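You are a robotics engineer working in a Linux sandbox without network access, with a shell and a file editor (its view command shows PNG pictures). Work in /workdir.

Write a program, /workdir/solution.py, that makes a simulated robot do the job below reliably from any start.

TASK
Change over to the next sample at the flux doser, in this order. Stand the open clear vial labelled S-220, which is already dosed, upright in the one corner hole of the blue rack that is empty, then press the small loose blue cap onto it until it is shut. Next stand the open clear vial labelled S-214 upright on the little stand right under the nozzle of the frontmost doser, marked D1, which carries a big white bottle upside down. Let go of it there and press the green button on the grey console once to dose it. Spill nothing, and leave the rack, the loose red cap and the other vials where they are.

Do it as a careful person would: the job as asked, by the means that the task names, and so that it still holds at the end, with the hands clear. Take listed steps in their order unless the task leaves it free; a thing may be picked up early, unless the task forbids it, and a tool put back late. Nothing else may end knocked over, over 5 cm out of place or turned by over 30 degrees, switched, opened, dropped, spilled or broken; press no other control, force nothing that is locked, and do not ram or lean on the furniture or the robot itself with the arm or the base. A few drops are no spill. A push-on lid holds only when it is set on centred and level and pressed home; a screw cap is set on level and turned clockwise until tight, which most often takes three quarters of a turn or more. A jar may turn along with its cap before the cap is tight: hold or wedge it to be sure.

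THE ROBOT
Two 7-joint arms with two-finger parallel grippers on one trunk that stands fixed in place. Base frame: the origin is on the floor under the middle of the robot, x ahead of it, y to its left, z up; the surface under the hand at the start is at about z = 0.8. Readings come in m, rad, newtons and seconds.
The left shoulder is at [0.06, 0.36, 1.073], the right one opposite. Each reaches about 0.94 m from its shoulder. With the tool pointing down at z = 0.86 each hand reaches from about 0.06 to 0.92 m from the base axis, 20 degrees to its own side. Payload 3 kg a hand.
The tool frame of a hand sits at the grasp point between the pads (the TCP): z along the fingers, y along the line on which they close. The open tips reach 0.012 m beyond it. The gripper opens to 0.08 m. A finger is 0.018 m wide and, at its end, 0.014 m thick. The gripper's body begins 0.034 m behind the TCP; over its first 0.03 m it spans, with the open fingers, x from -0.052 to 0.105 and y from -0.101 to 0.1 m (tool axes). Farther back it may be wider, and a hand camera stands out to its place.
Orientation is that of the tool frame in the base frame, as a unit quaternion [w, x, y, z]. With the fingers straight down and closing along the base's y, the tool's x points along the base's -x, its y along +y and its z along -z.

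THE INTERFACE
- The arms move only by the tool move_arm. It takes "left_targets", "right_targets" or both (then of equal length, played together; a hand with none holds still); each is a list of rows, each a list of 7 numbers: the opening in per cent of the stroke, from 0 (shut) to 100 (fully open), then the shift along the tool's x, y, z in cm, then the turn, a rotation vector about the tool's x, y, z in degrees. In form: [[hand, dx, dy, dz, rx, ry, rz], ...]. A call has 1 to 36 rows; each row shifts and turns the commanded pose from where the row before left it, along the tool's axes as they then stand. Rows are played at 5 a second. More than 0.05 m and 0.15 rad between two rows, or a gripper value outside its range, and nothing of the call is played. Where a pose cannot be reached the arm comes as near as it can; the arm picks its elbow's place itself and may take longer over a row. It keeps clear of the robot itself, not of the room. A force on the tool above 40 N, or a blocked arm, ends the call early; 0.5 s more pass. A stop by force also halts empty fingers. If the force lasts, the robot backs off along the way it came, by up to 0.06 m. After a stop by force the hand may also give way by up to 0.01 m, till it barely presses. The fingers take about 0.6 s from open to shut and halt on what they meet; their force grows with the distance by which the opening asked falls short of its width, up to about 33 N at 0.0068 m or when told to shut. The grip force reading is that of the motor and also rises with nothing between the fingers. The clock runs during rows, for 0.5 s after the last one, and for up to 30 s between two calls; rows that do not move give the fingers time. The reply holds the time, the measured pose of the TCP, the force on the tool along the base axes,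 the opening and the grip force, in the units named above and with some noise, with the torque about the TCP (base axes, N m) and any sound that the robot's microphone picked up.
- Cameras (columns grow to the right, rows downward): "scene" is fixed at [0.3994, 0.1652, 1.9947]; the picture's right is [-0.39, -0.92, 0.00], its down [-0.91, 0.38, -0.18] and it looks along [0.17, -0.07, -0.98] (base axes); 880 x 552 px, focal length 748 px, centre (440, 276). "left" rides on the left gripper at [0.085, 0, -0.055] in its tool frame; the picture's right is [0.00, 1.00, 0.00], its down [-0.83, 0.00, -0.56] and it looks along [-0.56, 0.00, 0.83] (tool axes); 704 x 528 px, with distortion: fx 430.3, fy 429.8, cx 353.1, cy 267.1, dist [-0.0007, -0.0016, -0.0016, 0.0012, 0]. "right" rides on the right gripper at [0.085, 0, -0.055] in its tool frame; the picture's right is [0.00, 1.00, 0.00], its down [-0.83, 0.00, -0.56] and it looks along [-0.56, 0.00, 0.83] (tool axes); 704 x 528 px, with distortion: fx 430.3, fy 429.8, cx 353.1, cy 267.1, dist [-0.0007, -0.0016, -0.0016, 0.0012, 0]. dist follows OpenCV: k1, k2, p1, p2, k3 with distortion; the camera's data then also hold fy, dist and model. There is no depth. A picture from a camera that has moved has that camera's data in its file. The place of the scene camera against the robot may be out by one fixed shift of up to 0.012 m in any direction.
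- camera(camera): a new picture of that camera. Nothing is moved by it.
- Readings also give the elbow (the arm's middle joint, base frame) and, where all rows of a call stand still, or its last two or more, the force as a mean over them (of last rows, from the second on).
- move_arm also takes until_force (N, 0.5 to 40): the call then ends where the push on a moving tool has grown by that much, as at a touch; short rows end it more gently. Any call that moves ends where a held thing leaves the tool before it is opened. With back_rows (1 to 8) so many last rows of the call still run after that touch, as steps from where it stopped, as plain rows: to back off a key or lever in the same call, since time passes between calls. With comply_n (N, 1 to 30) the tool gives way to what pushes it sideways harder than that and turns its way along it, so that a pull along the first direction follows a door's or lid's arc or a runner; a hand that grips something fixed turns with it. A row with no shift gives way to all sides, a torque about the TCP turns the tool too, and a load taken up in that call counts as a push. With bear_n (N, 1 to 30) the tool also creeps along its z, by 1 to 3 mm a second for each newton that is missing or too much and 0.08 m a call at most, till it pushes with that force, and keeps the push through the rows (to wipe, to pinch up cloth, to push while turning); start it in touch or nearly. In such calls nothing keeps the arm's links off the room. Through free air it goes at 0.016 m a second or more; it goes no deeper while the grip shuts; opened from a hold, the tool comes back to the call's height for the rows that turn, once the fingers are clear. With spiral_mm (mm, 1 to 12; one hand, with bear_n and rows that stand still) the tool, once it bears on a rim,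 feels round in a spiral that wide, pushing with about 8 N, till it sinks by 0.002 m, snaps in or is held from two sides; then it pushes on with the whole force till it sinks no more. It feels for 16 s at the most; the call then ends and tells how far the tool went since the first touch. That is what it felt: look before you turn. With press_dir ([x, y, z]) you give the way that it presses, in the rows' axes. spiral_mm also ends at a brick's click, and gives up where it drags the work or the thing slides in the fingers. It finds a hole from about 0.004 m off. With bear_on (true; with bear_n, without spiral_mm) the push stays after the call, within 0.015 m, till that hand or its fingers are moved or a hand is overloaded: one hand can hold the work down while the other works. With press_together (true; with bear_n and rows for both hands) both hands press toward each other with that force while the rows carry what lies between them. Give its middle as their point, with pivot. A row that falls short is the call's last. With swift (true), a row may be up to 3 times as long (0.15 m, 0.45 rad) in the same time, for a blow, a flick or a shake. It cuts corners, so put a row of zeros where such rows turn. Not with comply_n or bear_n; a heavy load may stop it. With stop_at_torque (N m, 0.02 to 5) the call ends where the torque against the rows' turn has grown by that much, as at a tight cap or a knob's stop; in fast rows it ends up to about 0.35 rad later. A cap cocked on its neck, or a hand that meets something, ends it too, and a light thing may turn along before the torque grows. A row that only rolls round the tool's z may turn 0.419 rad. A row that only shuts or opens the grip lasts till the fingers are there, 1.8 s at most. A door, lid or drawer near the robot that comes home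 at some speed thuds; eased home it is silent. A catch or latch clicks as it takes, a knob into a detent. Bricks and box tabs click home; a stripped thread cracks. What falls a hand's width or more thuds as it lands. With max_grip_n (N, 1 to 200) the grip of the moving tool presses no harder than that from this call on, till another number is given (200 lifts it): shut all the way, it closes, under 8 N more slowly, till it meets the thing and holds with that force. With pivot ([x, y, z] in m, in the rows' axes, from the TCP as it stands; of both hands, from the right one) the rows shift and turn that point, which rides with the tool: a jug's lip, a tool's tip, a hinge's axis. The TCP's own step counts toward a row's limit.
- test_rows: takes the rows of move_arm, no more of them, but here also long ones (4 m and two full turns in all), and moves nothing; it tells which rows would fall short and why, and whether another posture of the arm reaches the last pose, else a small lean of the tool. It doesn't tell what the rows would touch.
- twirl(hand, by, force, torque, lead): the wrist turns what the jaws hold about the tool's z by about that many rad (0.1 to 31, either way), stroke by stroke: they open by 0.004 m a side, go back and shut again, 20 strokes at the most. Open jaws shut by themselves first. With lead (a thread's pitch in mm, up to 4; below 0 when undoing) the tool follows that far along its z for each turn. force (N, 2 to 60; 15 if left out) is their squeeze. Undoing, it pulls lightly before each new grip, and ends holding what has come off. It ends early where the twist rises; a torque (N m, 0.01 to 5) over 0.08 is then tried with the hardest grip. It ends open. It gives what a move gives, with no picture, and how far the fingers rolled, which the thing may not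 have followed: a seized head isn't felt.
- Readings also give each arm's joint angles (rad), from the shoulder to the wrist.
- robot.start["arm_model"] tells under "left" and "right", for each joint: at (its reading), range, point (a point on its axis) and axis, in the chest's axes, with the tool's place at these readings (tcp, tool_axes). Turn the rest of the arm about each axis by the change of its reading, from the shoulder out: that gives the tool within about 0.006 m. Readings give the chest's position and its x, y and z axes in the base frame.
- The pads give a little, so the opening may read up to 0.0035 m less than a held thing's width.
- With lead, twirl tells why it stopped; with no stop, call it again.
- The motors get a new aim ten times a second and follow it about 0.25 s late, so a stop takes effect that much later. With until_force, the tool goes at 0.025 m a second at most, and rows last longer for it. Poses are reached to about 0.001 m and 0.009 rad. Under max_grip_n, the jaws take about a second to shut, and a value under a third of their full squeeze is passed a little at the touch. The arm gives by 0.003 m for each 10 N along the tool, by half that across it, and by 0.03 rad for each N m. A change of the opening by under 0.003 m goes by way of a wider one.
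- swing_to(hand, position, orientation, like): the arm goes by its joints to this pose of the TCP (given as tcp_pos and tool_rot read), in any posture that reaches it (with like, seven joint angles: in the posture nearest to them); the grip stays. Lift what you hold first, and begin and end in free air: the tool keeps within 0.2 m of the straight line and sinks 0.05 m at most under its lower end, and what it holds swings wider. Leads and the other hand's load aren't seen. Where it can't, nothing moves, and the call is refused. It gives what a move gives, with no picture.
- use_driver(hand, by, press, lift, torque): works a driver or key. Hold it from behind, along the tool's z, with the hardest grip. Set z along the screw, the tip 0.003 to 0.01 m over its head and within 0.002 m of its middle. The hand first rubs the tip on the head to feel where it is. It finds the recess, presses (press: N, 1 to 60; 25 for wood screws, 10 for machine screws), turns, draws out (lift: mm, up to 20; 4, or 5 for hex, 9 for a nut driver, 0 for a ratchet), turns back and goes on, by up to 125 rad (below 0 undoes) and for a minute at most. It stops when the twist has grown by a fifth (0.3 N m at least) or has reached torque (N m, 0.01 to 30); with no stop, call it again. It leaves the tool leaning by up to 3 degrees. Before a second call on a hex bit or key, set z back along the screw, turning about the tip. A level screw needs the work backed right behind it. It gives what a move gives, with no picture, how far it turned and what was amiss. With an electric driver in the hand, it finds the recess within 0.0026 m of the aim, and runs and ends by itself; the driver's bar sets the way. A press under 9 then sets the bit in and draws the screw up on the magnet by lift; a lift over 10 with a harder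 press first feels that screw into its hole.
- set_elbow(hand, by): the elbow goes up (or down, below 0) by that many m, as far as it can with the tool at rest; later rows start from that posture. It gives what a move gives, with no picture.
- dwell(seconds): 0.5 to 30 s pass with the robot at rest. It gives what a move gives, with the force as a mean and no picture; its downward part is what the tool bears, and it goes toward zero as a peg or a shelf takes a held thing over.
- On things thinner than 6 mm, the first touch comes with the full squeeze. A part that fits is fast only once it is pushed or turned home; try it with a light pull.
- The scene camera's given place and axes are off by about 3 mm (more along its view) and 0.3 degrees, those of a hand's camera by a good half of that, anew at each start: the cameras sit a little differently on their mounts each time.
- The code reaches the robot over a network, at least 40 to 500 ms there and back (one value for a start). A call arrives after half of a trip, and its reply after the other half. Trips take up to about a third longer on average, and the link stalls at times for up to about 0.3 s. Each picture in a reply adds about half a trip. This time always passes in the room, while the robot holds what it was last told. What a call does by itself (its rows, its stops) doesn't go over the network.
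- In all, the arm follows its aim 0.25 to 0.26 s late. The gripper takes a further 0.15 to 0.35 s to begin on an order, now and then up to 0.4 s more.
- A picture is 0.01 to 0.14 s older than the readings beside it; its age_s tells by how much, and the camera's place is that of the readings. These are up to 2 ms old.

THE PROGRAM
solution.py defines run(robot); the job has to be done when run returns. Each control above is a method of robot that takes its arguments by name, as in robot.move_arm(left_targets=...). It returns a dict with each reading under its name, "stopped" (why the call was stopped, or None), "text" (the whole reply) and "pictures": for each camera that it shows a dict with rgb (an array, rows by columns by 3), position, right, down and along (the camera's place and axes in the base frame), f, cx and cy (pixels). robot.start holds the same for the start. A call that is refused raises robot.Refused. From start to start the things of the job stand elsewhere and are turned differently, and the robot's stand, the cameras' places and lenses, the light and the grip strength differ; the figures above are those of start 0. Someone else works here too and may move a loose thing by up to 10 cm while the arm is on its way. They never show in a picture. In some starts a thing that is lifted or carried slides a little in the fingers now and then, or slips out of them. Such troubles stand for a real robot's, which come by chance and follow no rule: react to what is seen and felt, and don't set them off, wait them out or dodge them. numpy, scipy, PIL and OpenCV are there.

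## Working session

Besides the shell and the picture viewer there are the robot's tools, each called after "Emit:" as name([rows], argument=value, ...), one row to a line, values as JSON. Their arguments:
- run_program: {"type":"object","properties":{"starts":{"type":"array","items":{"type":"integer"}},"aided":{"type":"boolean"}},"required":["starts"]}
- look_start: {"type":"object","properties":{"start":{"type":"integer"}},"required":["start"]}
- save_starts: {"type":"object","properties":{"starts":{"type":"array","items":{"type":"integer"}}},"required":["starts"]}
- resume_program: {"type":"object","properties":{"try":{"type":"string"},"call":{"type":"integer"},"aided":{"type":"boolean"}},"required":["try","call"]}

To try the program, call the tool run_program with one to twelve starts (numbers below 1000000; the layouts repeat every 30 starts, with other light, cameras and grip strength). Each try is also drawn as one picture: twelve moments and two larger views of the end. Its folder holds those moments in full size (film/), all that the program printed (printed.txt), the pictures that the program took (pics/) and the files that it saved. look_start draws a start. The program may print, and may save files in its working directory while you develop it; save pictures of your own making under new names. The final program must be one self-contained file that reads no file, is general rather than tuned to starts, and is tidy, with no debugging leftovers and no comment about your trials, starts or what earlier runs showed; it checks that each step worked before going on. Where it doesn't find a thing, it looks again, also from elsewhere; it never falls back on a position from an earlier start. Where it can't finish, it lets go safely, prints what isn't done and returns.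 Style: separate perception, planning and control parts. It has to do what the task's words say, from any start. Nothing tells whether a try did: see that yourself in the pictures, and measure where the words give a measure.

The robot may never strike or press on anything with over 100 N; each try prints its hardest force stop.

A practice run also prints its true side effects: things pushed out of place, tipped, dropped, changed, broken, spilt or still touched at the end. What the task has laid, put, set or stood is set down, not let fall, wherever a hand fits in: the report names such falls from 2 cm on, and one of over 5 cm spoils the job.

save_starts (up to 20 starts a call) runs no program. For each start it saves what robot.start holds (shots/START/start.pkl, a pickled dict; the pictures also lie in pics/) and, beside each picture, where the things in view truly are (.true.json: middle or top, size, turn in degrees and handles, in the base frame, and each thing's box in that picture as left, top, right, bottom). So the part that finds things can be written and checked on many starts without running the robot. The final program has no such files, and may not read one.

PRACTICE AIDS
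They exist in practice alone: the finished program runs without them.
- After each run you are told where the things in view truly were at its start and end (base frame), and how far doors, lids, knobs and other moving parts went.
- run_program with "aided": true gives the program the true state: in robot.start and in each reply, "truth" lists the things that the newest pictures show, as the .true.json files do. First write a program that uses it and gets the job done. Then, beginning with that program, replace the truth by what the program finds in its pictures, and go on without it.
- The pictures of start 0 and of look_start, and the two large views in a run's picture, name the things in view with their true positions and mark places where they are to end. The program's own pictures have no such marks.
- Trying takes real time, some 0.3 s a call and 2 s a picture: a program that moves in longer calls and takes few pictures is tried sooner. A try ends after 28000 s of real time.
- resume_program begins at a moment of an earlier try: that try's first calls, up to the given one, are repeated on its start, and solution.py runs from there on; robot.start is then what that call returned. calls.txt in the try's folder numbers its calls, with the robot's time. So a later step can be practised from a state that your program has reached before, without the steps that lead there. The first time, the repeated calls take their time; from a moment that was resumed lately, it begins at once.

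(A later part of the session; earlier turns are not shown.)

```bash
cd /workdir && ls && ls runs | tail -20 && wc -l solution.py && cat runs/029_start218/calls.txt | head -120
```

```text
__pycache__
build.sh
crop.py
dev
log.txt
pics
runs
shots
solution.py
src
src_ctx2
start0
tab.py
027_start16
027_start22
027_start7
028_start22
028_start65
028_start74
028_start82
028_start88
029_start203
029_start204
029_start206
029_start207
029_start208
029_start213
029_start214
029_start216
029_start217
029_start218
029_start219
029_start221
1271 solution.py
1 4.5 s move_arm
2 9.9 s move_arm
3 10.2 s camera
4 14.0 s move_arm
5 14.2 s camera
6 17.2 s move_arm
7 17.4 s camera
8 21.0 s move_arm
9 21.2 s camera
10 29.2 s move_arm
11 29.4 s camera
12 35.2 s move_arm
13 35.5 s camera
14 40.0 s move_arm
15 40.2 s camera
16 44.6 s move_arm
17 44.8 s camera
18 49.4 s move_arm
19 49.6 s camera
20 51.5 s move_arm
21 53.6 s move_arm
22 54.7 s move_arm
23 56.1 s move_arm
24 57.6 s move_arm
25 58.6 s move_arm
26 59.7 s move_arm
27 62.5 s move_arm
28 65.4 s move_arm
29 69.5 s move_arm
30 69.7 s camera
31 72.8 s move_arm
32 73.9 s move_arm
33 76.6 s move_arm
34 78.6 s move_arm
35 80.0 s move_arm
36 82.4 s move_arm
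37 82.6 s camera
38 84.2 s move_arm
39 88.1 s move_arm
40 88.3 s camera
41 93.2 s move_arm
42 93.3 s camera
43 98.1 s move_arm
44 98.3 s camera
45 98.7 s camera
46 104.6 s move_arm
47 104.8 s camera
48 108.4 s move_arm
49 110.4 s move_arm
50 111.6 s move_arm
51 112.6 s move_arm
52 114.1 s move_arm
53 115.4 s move_arm
54 118.2 s move_arm
55 121.4 s move_arm
56 125.9 s move_arm
57 126.0 s camera
58 129.0 s move_arm
59 130.2 s move_arm
60 131.3 s move_arm
61 132.4 s move_arm
62 133.5 s move_arm
63 134.6 s move_arm
64 135.7 s move_arm
65 137.8 s move_arm
66 140.1 s move_arm
67 140.3 s camera
68 143.3 s move_arm
69 144.4 s move_arm
70 145.4 s move_arm
71 146.5 s move_arm
72 147.6 s move_arm
73 148.7 s move_arm
74 149.8 s move_arm
75 152.7 s move_arm
76 155.6 s move_arm
77 157.1 s move_arm
78 159.3 s move_arm
79 159.5 s camera
80 163.8 s move_arm
81 166.5 s move_arm
82 172.0 s move_arm
83 172.2 s camera
84 176.0 s move_arm
85 176.2 s camera
86 178.9 s move_arm
87 179.1 s camera
88 182.7 s move_arm
89 182.9 s camera
90 192.6 s move_arm
91 197.0 s move_arm
92 200.5 s move_arm
93 200.7 s camera
94 203.3 s move_arm
95 203.4 s camera
96 206.1 s move_arm
97 209.4 s move_arm
98 210.8 s move_arm
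99 214.4 s move_arm
100 214.6 s camera
101 216.1 s camera
102 220.7 s move_arm
103 221.0 s camera
104 223.5 s move_arm
105 225.6 s move_arm
106 227.1 s move_arm
107 228.4 s move_arm
108 229.4 s move_arm
109 230.5 s move_arm
110 232.6 s move_arm
111 235.3 s move_arm
112 237.6 s move_arm
113 240.1 s move_arm
114 241.6 s move_arm
115 241.8 s camera
116 244.9 s move_arm
117 245.9 s move_arm
118 247.0 s move_arm
119 249.9 s move_arm
120 251.4 s move_arm
```

View /workdir/runs/029_start207/film.png

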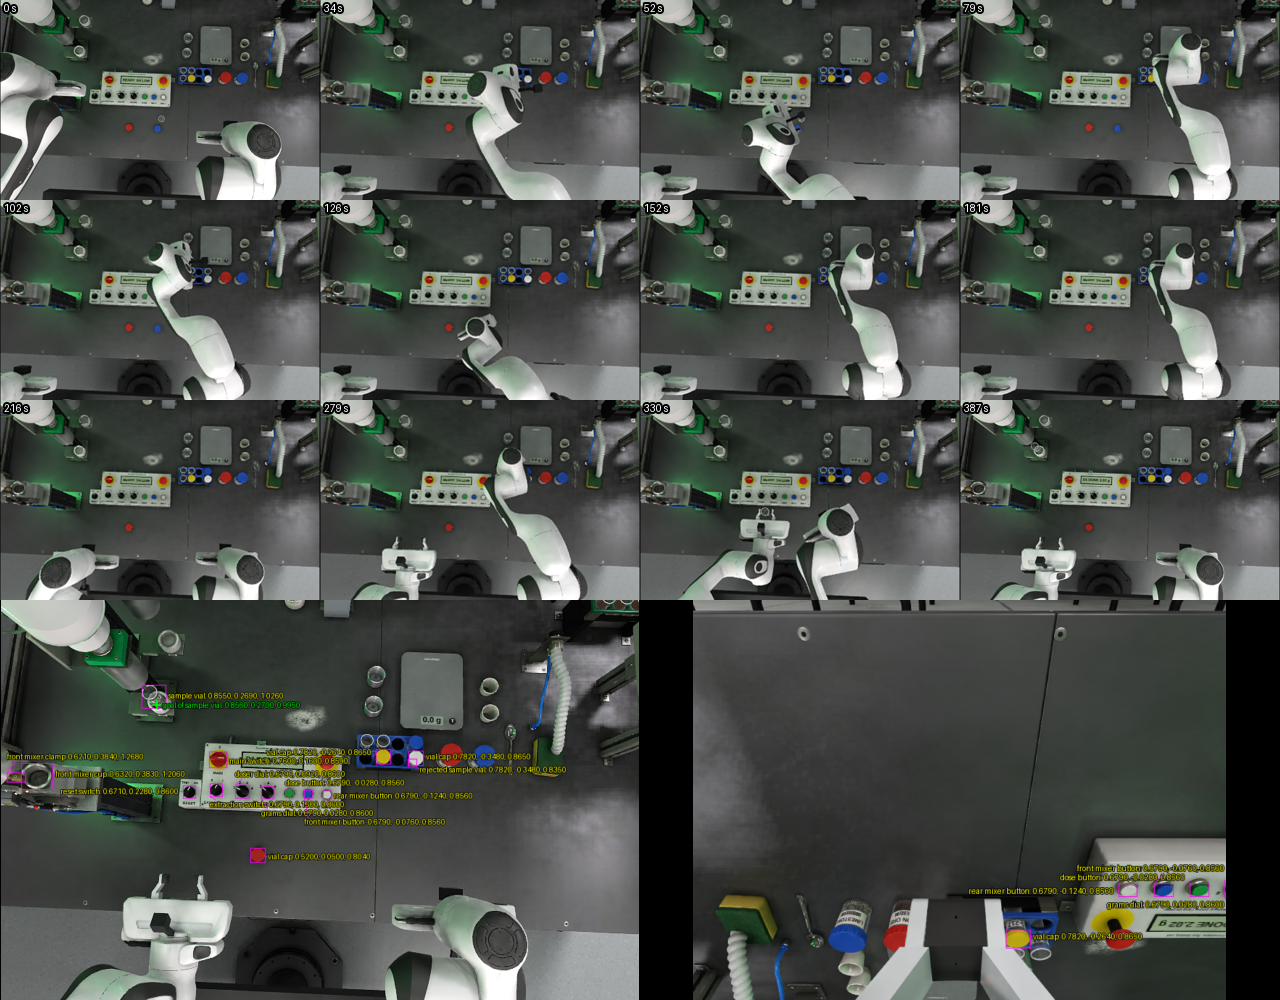

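```bash
cd /workdir && ls runs/029_start207 runs/029_start207/film; cat runs/029_start218/calls.txt | tail -n +121; cat runs/029_start218/printed.txt; ls runs/029_start218 runs/029_start218/pics | head -120; cat crop.py
```

```text
runs/029_start207:
calls.txt
film
film.png
pics
printed.txt
solution.py

runs/029_start207/film:
00_0s.png
01_34s.png
02_52s.png
03_79s.png
04_102s.png
05_126s.png
06_152s.png
07_181s.png
08_216s.png
09_279s.png
10_330s.png
11_387s.png
121 252.9 s move_arm
122 255.4 s move_arm
123 260.1 s move_arm
124 261.6 s move_arm
125 265.1 s move_arm
126 265.3 s camera
127 266.8 s camera
128 271.3 s move_arm
129 271.5 s camera
130 273.9 s move_arm
131 276.0 s move_arm
132 277.1 s move_arm
133 278.6 s move_arm
134 279.9 s move_arm
135 281.0 s move_arm
136 282.9 s move_arm
137 285.6 s move_arm
138 288.1 s move_arm
139 289.6 s move_arm
140 292.7 s move_arm
141 295.5 s move_arm
142 295.6 s camera
143 299.1 s move_arm
144 300.2 s move_arm
145 302.7 s move_arm
146 305.0 s move_arm
147 307.5 s move_arm
148 309.0 s move_arm
149 311.3 s move_arm
150 314.4 s move_arm
151 320.2 s move_arm
152 320.4 s camera
153 323.2 s move_arm
154 324.3 s move_arm
155 327.0 s move_arm
156 328.1 s move_arm
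157 329.2 s move_arm
158 330.8 s move_arm
159 332.5 s move_arm
160 334.0 s move_arm
161 336.6 s move_arm
162 338.7 s move_arm
163 338.9 s camera
164 341.6 s move_arm
165 344.9 s move_arm
166 349.9 s move_arm
167 353.4 s move_arm
168 355.5 s move_arm
169 356.6 s move_arm
170 357.7 s move_arm
171 362.0 s move_arm
172 364.1 s move_arm
173 369.8 s move_arm
174 374.4 s dwell
Trouble: the left hand was stopped: stopped in row 8 (left hand): the force on the tool passed its limit at 40 N (the readings are from after the stop); the commanded pose is now the measured one.
Done.
runs/029_start218:
calls.txt
film
film.png
pics
printed.txt
solution.py

runs/029_start218/pics:
000_left.json
000_left.png
000_right.json
000_right.png
000_scene.json
000_scene.png
004_right.json
004_right.png
006_right.json
006_right.png
009_right.json
009_right.png
011_right.json
011_right.png
014_right.json
014_right.png
017_right.json
017_right.png
019_right.json
019_right.png
022_right.json
022_right.png
024_right.json
024_right.png
038_right.json
038_right.png
047_right.json
047_right.png
051_right.json
051_right.png
054_right.json
054_right.png
056_right.json
056_right.png
058_right.json
058_right.png
061_right.json
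061_right.png
074_right.json
074_right.png
085_right.json
085_right.png
099_right.json
099_right.png
104_left.json
104_left.png
107_left.json
107_left.png
109_left.json
109_left.png
111_left.json
111_left.png
116_left.json
116_left.png
119_left.json
119_left.png
125_right.json
125_right.png
126_right.json
126_right.png
128_right.json
128_right.png
142_right.json
142_right.png
154_right.json
154_right.png
155_right.json
155_right.png
158_right.json
158_right.png
172_right.json
172_right.png
184_left.json
184_left.png
196_left.json
196_left.png
import json,pickle,numpy as np,cv2
tiles=[]
for s in range(30):
    d=pickle.load(open(f'shots/{s}/start.pkl','rb'))
    p=d['pictures']['scene']
    T=json.load(open(f'shots/{s}/pics/000_scene.true.json'))['things']
    b=[t for t in T if t['name']=='dose button']
    if not b:
        b=[t for c in('left','right') for t in json.load(open(f'shots/{s}/pics/000_{c}.true.json'))['things'] if t['name']=='dose button']
    b=b[0]['centre']
    xs=b[0]+0.25-np.arange(300)*0.002; ys=b[1]+0.2-np.arange(350)*0.002
    X,Y=np.meshgrid(xs,ys,indexing='ij')
    P=np.stack([X,Y,np.full_like(X,0.83)],-1)-p['position']
    z=P@p['along']
    u=p['cx']+p['f']*(P@p['right'])/z; v=p['cy']+p['f']*(P@p['down'])/z
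    im=cv2.remap(p['rgb'],u.astype('f'),v.astype('f'),cv2.INTER_CUBIC)
    cv2.putText(im,str(s),(5,20),0,0.7,(255,255,0),2)
    tiles.append(im)
W=np.vstack([np.hstack(tiles[i:i+5]) for i in range(0,30,5)])
cv2.imwrite('pics/all.png',W[...,::-1])
```

```bash
cd /workdir && sed -n 1,420p solution.py
```

```text
"""Sample change-over at the flux doser.

The right hand racks the dosed vial, caps it and draws the next vial from the
rack. The left hand takes that vial from the side, because only a level hand
fits under the nozzle, and stands it in the doser's cup. Then the green button
is pressed once.

Parts: geometry, perception, planning, control, job. Lengths are in metres,
angles in radians, places in the base frame.
"""
from contextlib import suppress
from dataclasses import dataclass
from itertools import combinations, product
from typing import Callable

import cv2
import numpy as np
from scipy.optimize import least_squares
from scipy.spatial.transform import Rotation

# ----------------------------------------------------------------------------
# Geometry
# ----------------------------------------------------------------------------

UP = np.array([0.0, 0.0, 1.0])


def unit(vector):
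    vector = np.asarray(vector, float)
    return vector / np.linalg.norm(vector, axis=-1, keepdims=True)


def heading(angle):
    """The level unit vector at this angle from the base's x."""
    return np.array([np.cos(angle), np.sin(angle), 0.0])


def bearing(vector):
    return float(np.arctan2(vector[1], vector[0]))


def wrap(angle):
    return (angle + np.pi) % (2 * np.pi) - np.pi


def rotation(vector):
    return Rotation.from_rotvec(vector).as_matrix()


def rotation_vector(matrix):
    return Rotation.from_matrix(matrix).as_rotvec()


def at_height(point, z):
    return np.array([point[0], point[1], z])


def level_distance(a, b):
    return float(np.hypot(a[0] - b[0], a[1] - b[1]))


@dataclass
class Frame:
    """A level frame on the bench; heights in it are those of the base frame."""
    origin: np.ndarray
    angle: float

    def place(self, x, y, z=0.0):
        return (at_height(self.origin, z) + x * heading(self.angle)
                + y * heading(self.angle + np.pi / 2))

    def local(self, points):
        return (np.asarray(points) - at_height(self.origin, 0.0)) @ rotation(self.angle * UP)


@dataclass
class Pose:
    position: np.ndarray
    axes: np.ndarray

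    def shifted(self, shift):
        return Pose(self.position + shift, self.axes)

    def backed(self, distance):
        return self.shifted(-distance * self.axes[:, 2])


# ----------------------------------------------------------------------------
# The things of the job
# ----------------------------------------------------------------------------

@dataclass
class Shape:
    """An upright cylinder, or a ring if it has a bore, that stands out by its colour."""
    colour: str
    radius: float
    height: float
    bore: float = 0.0


RIM = Shape("white", 0.01633, 0.002, bore=0.01473)      # of an open vial
CAP = Shape("blue", 0.018, 0.008)
CUP = Shape("white", 0.024, 0.020)                      # the stand under a doser

BENCH = 0.8
VIAL_HEIGHT = 0.061             # from a vial's foot to the middle of its rim
VIAL_WIDTH = 0.031
CAP_WIDTH = 0.0365

PANEL_TOP = 0.85
BUTTON_TOP = 0.861
CONSOLE_BOX = ((-0.04, 0.12), (-0.13, 0.285))           # about the green button

RACK_TOP = 0.843
RACK_HALF = np.array([0.087, 0.043])
RACK_HOLES = np.array([[x, y] for y in (-0.021, 0.021) for x in (-0.063, -0.021, 0.021, 0.063)])
RACKED_RIM = 0.804 + VIAL_HEIGHT                        # also the middle of a cap that is shut

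CUP_FLOOR = 0.995
CUP_MIDDLE = 0.997
CUP_TOP = 1.007
NOZZLE_TIP = 1.085

# ----------------------------------------------------------------------------
# Perception
# ----------------------------------------------------------------------------

class View:
    """One picture, with its camera's pose corrected by the mount error."""

    def __init__(self, picture, mount=None):
        mount = np.zeros(6) if mount is None else mount
        axes = np.column_stack([picture[name] for name in ("right", "down", "along")])
        self.picture = picture
        self.eye = np.asarray(picture["position"]) + axes @ mount[:3]
        self.axes = axes @ rotation(mount[3:])
        self._channels = {}

    def project(self, points):
        """Pixels of these points; those behind the camera land far outside."""
        local = (np.asarray(points) - self.eye) @ self.axes
        depth = np.maximum(local[..., 2], 1e-3)
        x, y = (np.clip(local[..., i] / depth, -2.0, 2.0) for i in (0, 1))
        lens = self.picture
        k1, k2, p1, p2, k3 = lens.get("dist", np.zeros(5))
        r2 = x * x + y * y
        radial = 1 + r2 * (k1 + r2 * (k2 + r2 * k3))
        u = x * radial + 2 * p1 * x * y + p2 * (r2 + 2 * x * x)
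        v = y * radial + 2 * p2 * x * y + p1 * (r2 + 2 * y * y)
        return np.stack([lens["cx"] + lens["f"] * u, lens["cy"] + lens.get("fy", lens["f"]) * v], -1)

    def shows(self, points, margin=2):
        pixels = self.project(points)
        size = np.array(self.picture["rgb"].shape[1::-1])
        return np.all((pixels >= margin) & (pixels <= size - 1 - margin), -1)

    def channel(self, name):
        """How much of a colour each pixel has, in grey levels."""
        if name not in self._channels:
            r, g, b = np.moveaxis(self.picture["rgb"].astype(np.float32), -1, 0)
            self._channels[name] = {
                "light": lambda: (r + g + b) / 3,
                "white": lambda: np.minimum(np.minimum(r, g), b),
                "blue": lambda: b - (r + g) / 2,
                "green": lambda: g - np.maximum(r, b),
                "red": lambda: r - np.maximum(g, b),
            }[name]()
        return self._channels[name]

    def sample(self, name, points):
        """The channel's values at a grid (rows, columns, 3) of points."""
        pixels = self.project(points).astype(np.float32)
        return cv2.remap(self.channel(name), pixels[..., 0], pixels[..., 1], cv2.INTER_LINEAR)


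def level_grid(centre, half, step):
    """Points of a level square about the centre; rows run along x."""
    span = np.arange(-half, half + step / 2, step)
    x, y = np.meshgrid(span, span, indexing="ij")
    return np.asarray(centre) + np.stack([x, y, np.zeros_like(x)], -1)


def circle(centre, radius, count=24):
    angles = np.linspace(0, 2 * np.pi, count, endpoint=False)
    return np.asarray(centre) + radius * np.stack([np.cos(angles), np.sin(angles), 0 * angles], -1)


def colour_mask(view, colour, grid):
    amount = view.sample(colour, grid)
    return ((amount > 22) & (amount > 0.38 * view.sample("light", grid))).astype(np.uint8)


def colour_spots(view, colour, radius, centre, half, step=0.002):
    """Middles of the round patches of this colour and size in a level square."""
    grid = level_grid(centre, half + 2 * radius, step)
    mask = cv2.morphologyEx(colour_mask(view, colour, grid), cv2.MORPH_OPEN, np.ones((3, 3), np.uint8))
    count, labels = cv2.connectedComponents(mask)
    spots = []
    for label in range(1, count):
        points = grid[labels == label]
        if not 0.5 < len(points) * step ** 2 / (np.pi * radius ** 2) < 2.2:
            continue
        narrow, wide = 2 * np.sqrt(np.linalg.eigvalsh(np.cov(points[:, :2].T))) / radius
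        if 0.65 < narrow < 1.35 and wide < 1.8 and np.all(np.abs(points.mean(0) - centre) <= half):
            spots.append(points.mean(0))
    return spots


def find_console(view):
    """The console's frame: at the green button, with the blue one along its -y."""
    middle = np.array([0.65, 0.0, 0.858])
    blues = colour_spots(view, "blue", 0.0108, middle, 0.5)
    for green in colour_spots(view, "green", 0.0108, middle, 0.5):
        around = circle(green, 0.022)[None]
        on_panel = np.median(view.sample("white", around)) > 90
        for blue in blues:
            if on_panel and abs(level_distance(green, blue) - 0.048) < 0.006:
                return Frame(green, bearing(green - blue) - np.pi / 2)
    return None


@dataclass
class Fit:
    centre: np.ndarray
    axis: np.ndarray
    support: float      # the share of the outline that edges in the picture confirm


def outline(view, shape, centre, axis, count=72):
    """Points of the shape's silhouette, and the ways in which its colour ends there."""
    centre, axis = centre[..., None, :], axis[..., None, :]
    first = unit(np.cross([0.0, 1.0, 0.0], axis))
    angles = np.linspace(0, 2 * np.pi, count, endpoint=False)[:, None]
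    radial = np.cos(angles) * first + np.sin(angles) * np.cross(axis, first)
    points, ways = [], []
    for radius, sense in ((shape.radius, 1), (shape.bore, -1)):
        if radius:
            middle = centre + radius * radial
            facing = np.sum(sense * radial * unit(view.eye - middle), -1, keepdims=True)
            points.append(middle - np.tanh(facing / 0.03) * shape.height / 2 * axis)
            ways.append(sense * radial)
    return np.concatenate(points, -2), np.concatenate(ways, -2)


def edge_offsets(view, colour, points, ways, reach):
    """How far along each way the colour falls most steeply, and whether it does so clearly."""
    steps = np.linspace(-reach, reach, 41)
    lines = points[:, None] + steps[None, :, None] * ways[:, None]
    profiles = cv2.GaussianBlur(view.sample(colour, lines), (9, 1), 1.5, borderType=cv2.BORDER_REPLICATE)
    fall = -np.gradient(profiles, axis=1)
    index = np.arange(len(points))
    peak = 1 + np.argmax(fall[:, 1:-1], 1)
    before, top, after = (fall[index, peak + k] for k in (-1, 0, 1))
    between = 0.5 * (before - after) / np.minimum(before - 2 * top + after, -1e-6)
    drop = profiles[index, np.maximum(peak - 6, 0)] - profiles[index, np.minimum(peak + 6, len(steps) - 1)]
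    clear = (top >= before) & (top >= after) & (drop > 10) & view.shows(lines).all(1)
    return steps[peak] + np.clip(between, -1, 1) * (steps[1] - steps[0]), clear


def fit_shape(view, shape, centre, axis=UP, freedom=2, reach=0.004):
    """Fit the shape to the picture's edges, from a guess that is off by less than reach.

    It may shift sideways (freedom 2), or also rise and tilt (freedom 5).
    """
    def posed(values):
        full = np.r_[values, np.zeros(5 - len(values))]
        return centre + full[:3], unit(axis + np.r_[full[3:], 0.0] / shape.radius)

    centre = np.asarray(centre, float)
    pixel = np.linalg.norm(centre - view.eye) / view.picture["f"]
    values, support = np.zeros(freedom), 0.0
    for search in (reach, max(0.002, 3 * pixel), max(0.0012, 3 * pixel)):
        points, ways = outline(view, shape, *posed(values))
        offsets, clear = edge_offsets(view, shape.colour, points, ways, search)
        if clear.sum() < 12:
            return Fit(*posed(values), 0.0)
        edges = view.project(points + offsets[:, None] * ways)[clear]
        tangent = view.project(points + 1e-4 * np.cross(posed(values)[1], ways)) - view.project(points)
        normal = unit(tangent[clear] @ np.array([[0.0, 1.0], [-1.0, 0.0]]))

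        def misses(trial):
            return np.sum((view.project(outline(view, shape, *posed(trial))[0][clear]) - edges) * normal, 1)

        result = least_squares(misses, values, loss="cauchy", f_scale=max(0.5, 0.1 * search / pixel),
                               x_scale=1e-3, xtol=1e-4, ftol=1e-4)
        values = result.x
        support = np.sum(np.abs(result.fun) < max(1.1, 0.0004 / pixel)) / len(points)
    return Fit(*posed(values), support)


def peak_offset(scores):
    """Where a table of scores peaks, from its middle, to a fraction of a cell; and how high."""
    peak = np.array(np.unravel_index(np.argmax(scores), scores.shape))
    if np.any(peak == 0) or np.any(peak == np.array(scores.shape) - 1):
        return np.zeros(2), 0.0
    row, column = peak
    lines = (scores[row - 1:row + 2, column], scores[row, column - 1:column + 2])
    between = [0.5 * (a - c) / min(a - 2 * b + c, -1e-9) for a, b, c in lines]
    return peak + between - (np.array(scores.shape) - 1) / 2, float(scores[row, column])


def matching_marks(first, second, centre, reach):
    """Where two views place the same printed marks of a level panel: (marks, 2, 3)."""
    step, patch = 0.0003, 14
    grid = level_grid(centre, 0.08, step)
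    maps = [cv2.GaussianBlur(view.sample("light", grid), (0, 0), 1.0) for view in (first, second)]
    wide = patch + int(reach / step)
    shared = (first.shows(grid) & second.shows(grid)).astype(np.uint8)
    shared = cv2.erode(shared, np.ones((2 * wide + 1,) * 2, np.uint8), borderValue=0)
    corners = cv2.goodFeaturesToTrack(maps[0], 60, 0.01, patch, mask=shared, blockSize=9)
    pairs = []
    for column, row in [] if corners is None else corners[:, 0].astype(int):
        mark, field = (image[row - half:row + half + 1, column - half:column + half + 1]
                       for image, half in zip(maps, (patch, wide)))
        offset, score = peak_offset(cv2.matchTemplate(field, mark, cv2.TM_CCOEFF_NORMED))
        if score > 0.9:
            pairs.append([grid[row, column], grid[row, column] + np.r_[offset * step, 0.0]])
    return np.reshape(pairs, (-1, 2, 3))


def find_mount(pictures, centre):
    """The camera's mount error that makes its pictures of a level panel agree.

    Also tells on how many marks they then agree.
    """
    mount, agreeing = np.zeros(6), 0
    for reach, slack in ((0.012, 0.001), (0.002, 0.0002)):
        views = [View(picture, mount) for picture in pictures]
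        links = [(i, j, matching_marks(views[i], views[j], centre, reach))
                 for i, j in combinations(range(len(views)), 2)]

        def replaced(index, points, trial):
            view = View(pictures[index], trial)
            rays = (points - views[index].eye) @ views[index].axes @ view.axes.T
            return view.eye[:2] + rays[:, :2] * (centre[2] - view.eye[2]) / rays[:, 2:]

        def gaps(trial):
            return np.vstack([replaced(i, marks[:, 0], trial) - replaced(j, marks[:, 1], trial)
                              for i, j, marks in links])

        def misses(trial):
            return np.r_[gaps(trial).ravel() / slack, trial / 0.008]

        mount = least_squares(misses, mount, loss="cauchy", x_scale=1e-3).x
        agreeing = int(np.sum(np.linalg.norm(gaps(mount), axis=1) < 0.0004))
    return mount, agreeing


def ring_spots(view, radius, gap, centre, half, step=0.001):
    """Middles of the thin bright rings of this radius in a level square."""
    grid = level_grid(centre, half + radius + gap, step)
    image = view.sample("white", grid)

    def shifted(offset):
        move = np.array([[1.0, 0.0, -offset[1] / step], [0.0, 1.0, -offset[0] / step]])
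        return cv2.warpAffine(image, move, image.shape[::-1])

    ways = circle(np.zeros(3), 1.0)
    votes = np.zeros_like(image)
    for way in ways:
        inside, on, outside = (shifted(way * (radius + k * gap)) for k in (-1, 0, 1))
        votes += np.clip((on - np.maximum(inside, outside)) / 12, 0, 1) / len(ways)
    votes = cv2.GaussianBlur(votes, (0, 0), 0.7)
    peaks = (votes > 0.58) & (votes == cv2.dilate(votes, np.ones((15, 15), np.uint8)))
    return list(grid[peaks & np.all(np.abs(grid - centre) <= half, -1)])


def confirmed(view, shape, spots, centre):
    """The fitted middles of the spots that do have this shape, nearest to the centre first."""
    fits = [fit_shape(view, shape, spot) for spot in spots]
    return sorted((fit.centre for fit in fits if fit.support > 0.5), key=lambda at: level_distance(at, centre))


def find_rims(view, centre, half):
    """The rims of the open vials that are as high as the centre."""
    return confirmed(view, RIM, ring_spots(view, 0.0155, 0.003, centre, half), centre)


def find_caps(view, centre, half):
    return confirmed(view, CAP, colour_spots(view, "blue", CAP.radius, centre, half), centre)


def find_cups(view, centre, half):
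    spots = ring_spots(view, 0.0212, 0.005, at_height(centre, CUP_TOP), half)
    return confirmed(view, CUP, [at_height(spot, CUP_MIDDLE) for spot in spots], centre)


def find_lids(view, centre, half):
    """Outlines of the tops of the red cap and of the jars."""
    kinds = (("red", 0.0185, BENCH + 0.008), ("red", 0.028, BENCH + 0.066), ("blue", 0.028, BENCH + 0.066))
    return [circle(spot, radius + 0.002, 72) for colour, radius, top in kinds
            for spot in colour_spots(view, colour, radius, at_height(centre, top), half)]


def find_held(view, shape, guess, across):
    """The shape's place and tilt, where it may have slid and swung between pads that close along across."""
    slides = np.linspace(-0.018, 0.018, 25)
    rise, shift, tilt = np.array(list(product(slides, slides, np.linspace(-0.5, 0.5, 13)))).T[..., None]
    sideways = unit(np.cross(UP, across))
    centres, axes = guess + rise * UP + shift * sideways, np.cos(tilt) * UP + np.sin(tilt) * sideways
    points, ways = outline(view, shape, centres, axes, 24)
    inside, outside = (view.sample(shape.colour, points + step * ways) for step in (-0.0009, 0.0009))
    best = np.argsort(-np.clip((inside - outside) / 40, 0, 1).mean(1))[:4]
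    fits = [fit_shape(view, shape, centres[i], axes[i], freedom=5, reach=0.003) for i in best]
    return max(fits, key=lambda fit: fit.support)


def shows_hollow(view, centre):
    """Whether the cap, seen from above, has its open side up: then it is dark along the inside of its wall."""
    middle, inside = (np.median(view.sample("light", circle(centre + CAP.height / 2 * UP, radius, 48)[None]))
                      for radius in (0.003, 0.014))
    return inside < 0.8 * middle


def shows_shut_cap(view, rim):
    """Whether a blue cap sits level and right down on this rim."""
    fit = fit_shape(view, CAP, fit_shape(view, CAP, rim).centre, freedom=5)
    return fit.support > 0.4 and fit.centre[2] < rim[2] + 0.002 and np.hypot(*fit.axis[:2]) < 0.08
```

```bash
cd /workdir && sed -n 420,860p solution.py
```

```text
def rack_pattern(angle, step):
    """Weights that favour blue on the rack's deck, and none in its holes or around it."""
    points = Frame(np.zeros(3), angle).local(level_grid(np.zeros(3), 0.105, step))
    beyond = np.max(np.abs(points[..., :2]) - RACK_HALF, -1)
    to_hole = np.min(np.linalg.norm(points[..., None, :2] - RACK_HOLES, axis=-1), -1)
    deck = (beyond < 0) & (to_hole > 0.019)
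    bare = ((beyond >= 0) & (beyond < 0.006)) | (to_hole < 0.012)
    return ((1.0 * deck - bare) / deck.sum()).astype(np.float32)


def match_rack(view, centre, half, angles, step):
    """The frame in which the rack's pattern fits best, if it fits well."""
    centre = at_height(centre, RACK_TOP)
    blue = colour_mask(view, "blue", level_grid(centre, half + 0.105, step)).astype(np.float32)
    frame, best = None, 0.45
    for angle in angles:
        offset, score = peak_offset(cv2.matchTemplate(blue, rack_pattern(angle, step), cv2.TM_CCORR))
        if score > best:
            frame, best = Frame(centre + np.r_[offset * step, 0.0], angle), score
    return frame


@dataclass
class Rack:
    frame: Frame
    contents: list      # for each hole "empty", "open" or "capped"

    def hole(self, index, z=RACKED_RIM):
        return self.frame.place(*RACK_HOLES[index], z)

    def covers(self, point):
        return bool(np.all(np.abs(self.frame.local(point)[:2]) < RACK_HALF))


def find_rack(view, centre, half, angle):
    """The rack with what its holes hold; its frame is turned by under a right angle from the given one."""
    rough = match_rack(view, centre, half, angle + np.radians(np.arange(-88, 92, 4)), 0.003)
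    frame = rough and match_rack(view, rough.origin, 0.009, rough.angle + np.radians(np.arange(-4, 4.1, 0.5)), 0.001)
    if frame is None:
        return None
    rack = Rack(frame, [])
    deck = np.median(view.sample("light", np.array([[frame.place(x, 0.0, RACK_TOP) for x in (-0.042, 0.0, 0.042)]])))
    for index in range(len(RACK_HOLES)):
        inside = np.percentile(view.sample("light", level_grid(rack.hole(index, RACK_TOP), 0.007, 0.001)), 75)
        if find_rims(view, rack.hole(index), 0.007):
            rack.contents.append("open")
        else:
            rack.contents.append("empty" if inside < 0.55 * deck else "capped")
    return rack


def shows_hole(view, centre):
    """Whether a dark hole in the blue deck lies at this place."""
    deck = colour_mask(view, "blue", circle(centre, 0.0205)[None])
    dark = view.sample("light", circle(centre, 0.011)[None]) < 45
    return min(deck.mean(), dark.mean()) > 0.3


# ----------------------------------------------------------------------------
# Planning
# ----------------------------------------------------------------------------

SHOULDERS = {"left": np.array([0.06, 0.36, 1.073]), "right": np.array([0.06, -0.36, 1.073])}
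EASY_REACH = 0.775                                  # level distance from the shoulder, fingers down
CAMERA_PLACE = np.array([0.085, 0.0, -0.055])       # in the tool's frame
CAMERA_TILT = np.radians(34.1)                      # from the tool's z towards its -x
FINGER_TIP = 0.012                                  # beyond the TCP
TRAVEL_HEIGHT = 0.96                                # a vial held from above clears all on the bench
HANDOVER = np.array([0.58, 0.03, 1.045])            # in free air, in easy reach of both hands
HANDOVER_YAW = 0.58                                 # of the right hand: its palm and camera pass the left ones
FACING = np.array([0.5, -0.06, 1.05])               # where the hands meet tip to tip, away from the mixer
CAP_GRIP = 0.010                                    # how far over the cap's middle the TCP is when it holds it
TOP_GRIP = 0.004                                    # how far under the rim the right hand holds a vial
SIDE_GRIP = 0.031                                   # and how far the level left hand does
ENTRY_RIM = (CUP_TOP + VIAL_HEIGHT + NOZZLE_TIP) / 2 - 0.001        # between the stand's wall and the nozzle
DOSER_APPROACH = np.radians(45)                     # between the mixer's column and the next doser


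def fingers_down(position, yaw, lean=0.0):
    """The camera stands behind the fingers and looks along heading(yaw); the wrist leans that way."""
    axes = rotation(yaw * UP) @ np.diag([-1.0, 1.0, -1.0]) @ rotation([0.0, lean, 0.0])
    return Pose(np.asarray(position, float), axes)


def fingers_level(position, yaw, dip=0.0):
    """The fingers point along heading(yaw), dipped, with the camera on top."""
    forward = np.cos(dip) * heading(yaw) - np.sin(dip) * UP
    across = heading(yaw - np.pi / 2)
    return Pose(np.asarray(position, float), np.column_stack([np.cross(across, forward), across, forward]))


def natural_yaw(side, point):
    """The yaw at which the wrist is unwound over this point."""
    return bearing(point - SHOULDERS[side])


def within_reach(side, point, reach=EASY_REACH):
    """The point, drawn towards the shoulder if it lies too far out."""
    excess = max(0.0, level_distance(point, SHOULDERS[side]) - reach)
    return point - excess * heading(natural_yaw(side, point))


def top_view(point, height):
    """The right hand's camera looks straight down on the point, from this high over the vials."""
    far = level_distance(point, SHOULDERS["right"]) > 0.54
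    eye = at_height(within_reach("right", point, 0.80 - 0.27 * height), RACKED_RIM + height)
    axes = fingers_down(eye, natural_yaw("right", eye) + far * np.pi / 2, CAMERA_TILT).axes
    return Pose(eye - axes @ CAMERA_PLACE, axes)


def calibration_poses(side, point):
    """Views of one point with the hand turned and placed differently."""
    poses = []
    for turn, ahead, height in ((-1.3, 0.03, 0.09), (0.0, 0.07, 0.085), (0.6, -0.02, 0.13), (1.8, 0.03, 0.09)):
        yaw = natural_yaw(side, point) + turn
        poses.append(fingers_down(within_reach(side, point - ahead * heading(yaw) + height * UP), yaw))
    return poses


def route(side, start, goal):
    """From one pose with the fingers down to another, over everything and without winding up the wrist."""
    def raised(pose):
        return pose.shifted(max(0.0, TRAVEL_HEIGHT - pose.position[2]) * UP)

    def unwound_yaw(pose):
        middle = natural_yaw(side, pose.position) + np.pi / 4
        return middle + wrap(bearing(pose.axes[:, 1]) - np.pi / 2 - middle)

    poses = [raised(start), raised(goal), goal]
    yaws = unwound_yaw(start), unwound_yaw(goal)
    if abs(yaws[1] - yaws[0]) > 2.5:
        poses.insert(1, fingers_down((poses[0].position + poses[1].position) / 2, np.mean(yaws)))
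    return poses


def box_top(frame, x_span, y_span, z):
    xs, ys = (np.linspace(*span, int((span[1] - span[0]) / 0.005) + 1) for span in (x_span, y_span))
    return frame.place(0.0, 0.0, z) + np.array([(x, y, 0.0) for x in xs for y in ys]) @ rotation(-frame.angle * UP)


def obstacle_points(console, rack, lids, target):
    """Points on the tops of all that stands around the target."""
    tops = [box_top(console, *CONSOLE_BOX, PANEL_TOP + 0.002),
            box_top(console, (-0.015, 0.1), (-0.115, 0.27), PANEL_TOP + 0.025),
            box_top(rack.frame, *np.outer(RACK_HALF, [-1, 1]), RACK_TOP),
            *(lid for lid in lids if not rack.covers(lid.mean(0)))]
    for index, content in enumerate(rack.contents):
        if content != "empty" and level_distance(rack.hole(index), target) > 0.015:
            shape = RIM if content == "open" else CAP
            tops.append(circle(rack.hole(index, RACKED_RIM + shape.height / 2), shape.radius, 72))
    return np.vstack(tops)


def clearance(pose, opening, obstacles):
    """The least level gap between the obstacles and a hand that comes straight down to this pose."""
    x, y, z = ((obstacles - pose.position) @ pose.axes).T
    pad = opening / 2
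    parts = (((-0.009, 0.009), (pad, pad + 0.0155), FINGER_TIP),
             ((-0.011, 0.011), (pad, pad + 0.028), -0.014),
             ((-0.019, 0.019), (0.0, 0.103), -0.034),
             ((-0.052, 0.115), (0.0, 0.028), -0.044))
    gaps = [1.0]
    for (back, front), (inner, outer), bottom in parts:
        along = np.maximum(back - x, x - front)
        across = np.maximum(inner - np.abs(y), np.abs(y) - outer)
        gap = np.hypot(np.maximum(along, 0), np.maximum(across, 0)) + np.minimum(np.maximum(along, across), 0)
        gaps.append(np.min(gap[z < bottom + 0.002], initial=1.0))
    return min(gaps)


def roomy_pose(position, opening, obstacles):
    """The right hand's pose at this place, fingers down, turned to where it has room."""
    def merit(turn):
        room = clearance(fingers_down(position, natural + turn), opening, obstacles)
        return min(room, 0.012) - 0.0006 * abs(turn)

    natural = natural_yaw("right", position)
    obstacles = obstacles[np.linalg.norm(obstacles - position, axis=1) < 0.16]
    return fingers_down(position, natural + max(np.radians(np.arange(-100, 161, 2.0)), key=merit))


def placing_pose(held, centre, axes):
    """The pose, turned nearly as these axes, that has the held thing upright at the centre."""
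    axes = rotation(np.cross(axes @ held.axis, UP)) @ axes
    return Pose(centre - axes @ held.centre, axes)


def pressing_pose(point):
    """A corner of the right hand's shut fingertips on the point, so that they pass a button's collar."""
    lean = np.clip((level_distance(point, SHOULDERS["right"]) - EASY_REACH) / 0.21, 0.15, 0.35)
    axes = fingers_down(point, natural_yaw("right", point), -lean).axes @ rotation([0.15, 0.0, 0.0])
    return Pose(point - axes @ [0.007, 0.012, FINGER_TIP], axes)


def tipping_poses():
    """The left hand's way from fingers down to level, with its camera on top."""
    place = np.array([0.48, 0.08, 1.12])
    down = fingers_down(place, 0.0)
    return [down, Pose(place, rotation([1.0, 0.0, 0.0]) @ down.axes), fingers_level(place, 1.0, 0.3)]


def handover_poses():
    """The poses in which the left and the right hand both hold a vial, and the place of its rim."""
    rim = HANDOVER + SIDE_GRIP * UP
    return fingers_level(HANDOVER, 0.0), fingers_down(rim - TOP_GRIP * UP, HANDOVER_YAW), rim


def facing_poses(held):
    """The poses in which the left and the right hand hold the cap from its two sides, with crossed fingers."""
    def tipped(pose, angle):
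        turn = rotation([angle, 0.0, 0.0])
        return Pose(FACING + turn @ pose.position, turn @ pose.axes)

    offer = placing_pose(held, np.zeros(3), fingers_down(FACING, np.pi / 2).axes)
    return tipped(fingers_down(CAP_GRIP * UP, 0.0), -np.pi / 2), tipped(offer, np.pi / 2)


def laying_pose(console, obstacles):
    """The pose in which a hand has most room to lay the cap on the bench before the console."""
    spots = (console.place(-0.17, y, BENCH + CAP.height / 2 + CAP_GRIP) for y in np.linspace(-0.1, 0.06, 9))
    return max((fingers_down(spot, 0.0) for spot in spots), key=lambda pose: clearance(pose, CAP_WIDTH, obstacles))


def before_stand(stand, distance, z):
    return fingers_level(at_height(stand, z) - distance * heading(DOSER_APPROACH), DOSER_APPROACH)


LEFT_PARKED = fingers_down([0.33, 0.30, 1.2], 0.0)
LEFT_READY = fingers_down([0.4, 0.12, 1.15], 0.0)           # past the mixer
LEFT_LEVEL = fingers_level([0.46, 0.15, 1.10], 0.0)
RIGHT_PARKED = fingers_down([0.42, -0.35, 1.1], 0.0)
RIGHT_READY = fingers_down(FACING - [0.0, 0.25, 0.0], np.pi / 2)


def assign_holes(rack):
    """The empty corner hole, and the hole of the next sample; None unless both are plain.

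    The samples share a row, with the finished ones capped; the other row holds blanks.
    """
    corners = [i for i, (x, _) in enumerate(RACK_HOLES) if abs(x) > 0.05 and rack.contents[i] == "empty"]
    rows = {RACK_HOLES[i][1] for i, content in enumerate(rack.contents) if content == "capped"}
    samples = [i for i, (_, y) in enumerate(RACK_HOLES) if y in rows and rack.contents[i] == "open"]
    return (corners[0], samples[0]) if len(corners) == len(samples) == 1 else None


# ----------------------------------------------------------------------------
# Control
# ----------------------------------------------------------------------------

FULL_STROKE = 0.08
ROW_TIME = 0.2
MAX_ROWS = 36
GRIP_FORCE = 32


class Trouble(Exception):
    """A step did not work; the message tells what was seen or felt."""


class Link:
    """The robot's controls and its latest readings."""

    def __init__(self, robot):
        self.robot = robot
        self.readings = robot.start
        self.sounds = ""            # all that was heard since it was last cleared

    def call(self, control, **arguments):
        try:
            self.readings = getattr(self.robot, control)(**arguments)
        except self.robot.Refused as refusal:
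            raise Trouble(f"a move was refused: {refusal}") from refusal
        self._listen(self.readings)
        return self.readings["stopped"]

    def picture(self, camera):
        reply = self.robot.camera(camera=camera)
        self._listen(reply)
        return reply["pictures"][camera]

    def _listen(self, reply):
        self.sounds += "".join(line for line in reply["text"].splitlines() if "heard" in line)


class Hand:
    """One arm with its gripper and camera."""

    def __init__(self, link, side):
        self.link = link
        self.side = side
        self.opening = FULL_STROKE
        self.opening_before_grip = FULL_STROKE
        self.mount = np.zeros(6)

    def reading(self, name):
        return self.link.readings[f"{self.side}_{name}"]

    @property
    def pose(self):
        w, x, y, z = self.reading("tool_rot")
        return Pose(np.array(self.reading("tcp_pos")), Rotation.from_quat([x, y, z, w]).as_matrix())

    def look(self):
        return View(self.link.picture(self.side), self.mount)

    def holds(self, width):
        return self.opening == 0 and abs(self.reading("grip_width") - width) < 0.004

    def _row(self, shift=(0.0, 0.0, 0.0), turn=(0.0, 0.0, 0.0)):
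        values = [100 * self.opening / FULL_STROKE, *np.multiply(shift, 100), *np.degrees(turn)]
        return [float(value) for value in values]

    def _leg(self, start, goal, speed, eased=True):
        """Rows along the straight line between two poses."""
        shift = goal.position - start.position
        turn = rotation_vector(start.axes.T @ goal.axes)
        steps = max(np.linalg.norm(shift) / (speed * ROW_TIME), np.linalg.norm(turn) / 0.14)
        weights = np.ones(max(1, int(np.ceil(steps))))
        if eased and steps > 0.5:
            weights = np.r_[0.25, 0.6, weights, 0.6, 0.25]
        rows, axes = [], start.axes
        for share in weights / weights.sum():
            rows.append(self._row(axes.T @ shift * share, turn * share))
            axes = axes @ rotation(turn * share)
        return rows

    def _play(self, rows, **options):
        return self.link.call("move_arm", **{f"{self.side}_targets": rows}, **options)

    def move(self, *poses, speed=0.2):
        """Go through the poses in free air."""
        calls, start = [[]], self.pose
        for goal in poses:
            leg = self._leg(start, goal, speed)
            if len(calls[-1]) + len(leg) >= MAX_ROWS:
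                calls.append([])
            calls[-1] += leg
            start = goal
        calls[-1].append(self._row())
        for rows in calls:
            for first in range(0, len(rows), MAX_ROWS):
                stopped = self._play(rows[first:first + MAX_ROWS])
                if stopped:
                    raise Trouble(f"the {self.side} hand was stopped: {stopped}")

    def travel(self, goal, speed=0.2):
        self.move(*route(self.side, self.pose, goal), speed=speed)

    def trim(self, goal, tolerance=0.001):
        """Go to the goal, and take out what the arm's own play leaves."""
        for _ in range(7):
            pose = self.pose
            miss = goal.position - pose.position
            if np.linalg.norm(miss) <= tolerance:
                return
            self.move(goal if np.linalg.norm(miss) > 0.002 else pose.shifted(miss / 2), speed=0.08)
        if np.linalg.norm(goal.position - self.pose.position) > 0.002:
            raise Trouble(f"the {self.side} hand does not reach its place")

    def feel(self, goal, force, speed=0.025):
        """Go straight to the goal until the push has grown by the force; tells whether it has."""
        rows = self._leg(self.pose, goal, speed, eased=False)
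        for first in range(0, len(rows), MAX_ROWS):
            if self._play(rows[first:first + MAX_ROWS], until_force=force):
                return True
        return False

    def lower(self, goal, beyond=0.012):
        """Go down to the goal and beyond, gently at the end, until something is met; tells whether it is."""
        return self.feel(goal.shifted(0.004 * UP), 3) or self.feel(goal.shifted(-beyond * UP), 2.5, speed=0.008)

    def set_opening(self, width):
        if width != self.opening:
            self.opening = width
            self._play([self._row()] * 2)

    def release(self):
        self.set_opening(self.opening or self.opening_before_grip)

    def grip(self, width):
        """Shut the fingers on a thing of this width."""
        self.opening_before_grip, self.opening = self.opening, 0.0
        self._play([self._row()] * 3, max_grip_n=GRIP_FORCE)
        if not self.holds(width):
            raise Trouble(f"the fingers shut to {self.reading('grip_width'):.3f} m, not on the thing")


# ----------------------------------------------------------------------------
# Job
# ----------------------------------------------------------------------------

ATTEMPTS = 4
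STEP_ATTEMPTS = 6
DOSING_TIME = 4
LOOSE_SPOTS = ((-0.18, -0.15), (-0.05, -0.25), (-0.22, 0.0), (-0.22, -0.33))        # about the green button
RACK_SPOTS = ((-0.03, -0.27), (0.08, -0.3), (-0.15, -0.3), (-0.03, -0.42))
STAND_SPOT = (0.18, 0.3)


@dataclass
class Kind:
    """A kind of thing that is picked from above."""
    name: str
    shape: Shape
    find: Callable
    width: float
    grip: float         # the TCP's height over the middle of the shape


VIAL = Kind("vial", RIM, find_rims, VIAL_WIDTH, -TOP_GRIP)
BLUE_CAP = Kind("blue cap", CAP, find_caps, CAP_WIDTH, CAP_GRIP)


class Job:
    """The steps of the job. Each starts from what it sees, so that it can be tried again."""

    def __init__(self, robot):
        self.link = Link(robot)
        self.left = Hand(self.link, "left")
        self.right = Hand(self.link, "right")
        self.console = None
        self.rack = None
        self.goal_hole = self.sample_hole = None
        self.stand = None
        self.lids = []
        self.picked = None          # the kind of the thing last picked, its place and the grasp that took it
        self.facing = False         # the hands are tipped towards each other to turn the cap over
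        self.left_is_level = False
        self.offered = False        # the next vial has been brought to the stand
        self.pressed = False

    # Looking

    def look_down(self, point, height):
        self.right.set_opening(FULL_STROKE)
        self.right.travel(top_view(point, height))
        view = self.right.look()
        self.lids += find_lids(view, point, 0.25)
        return view
```

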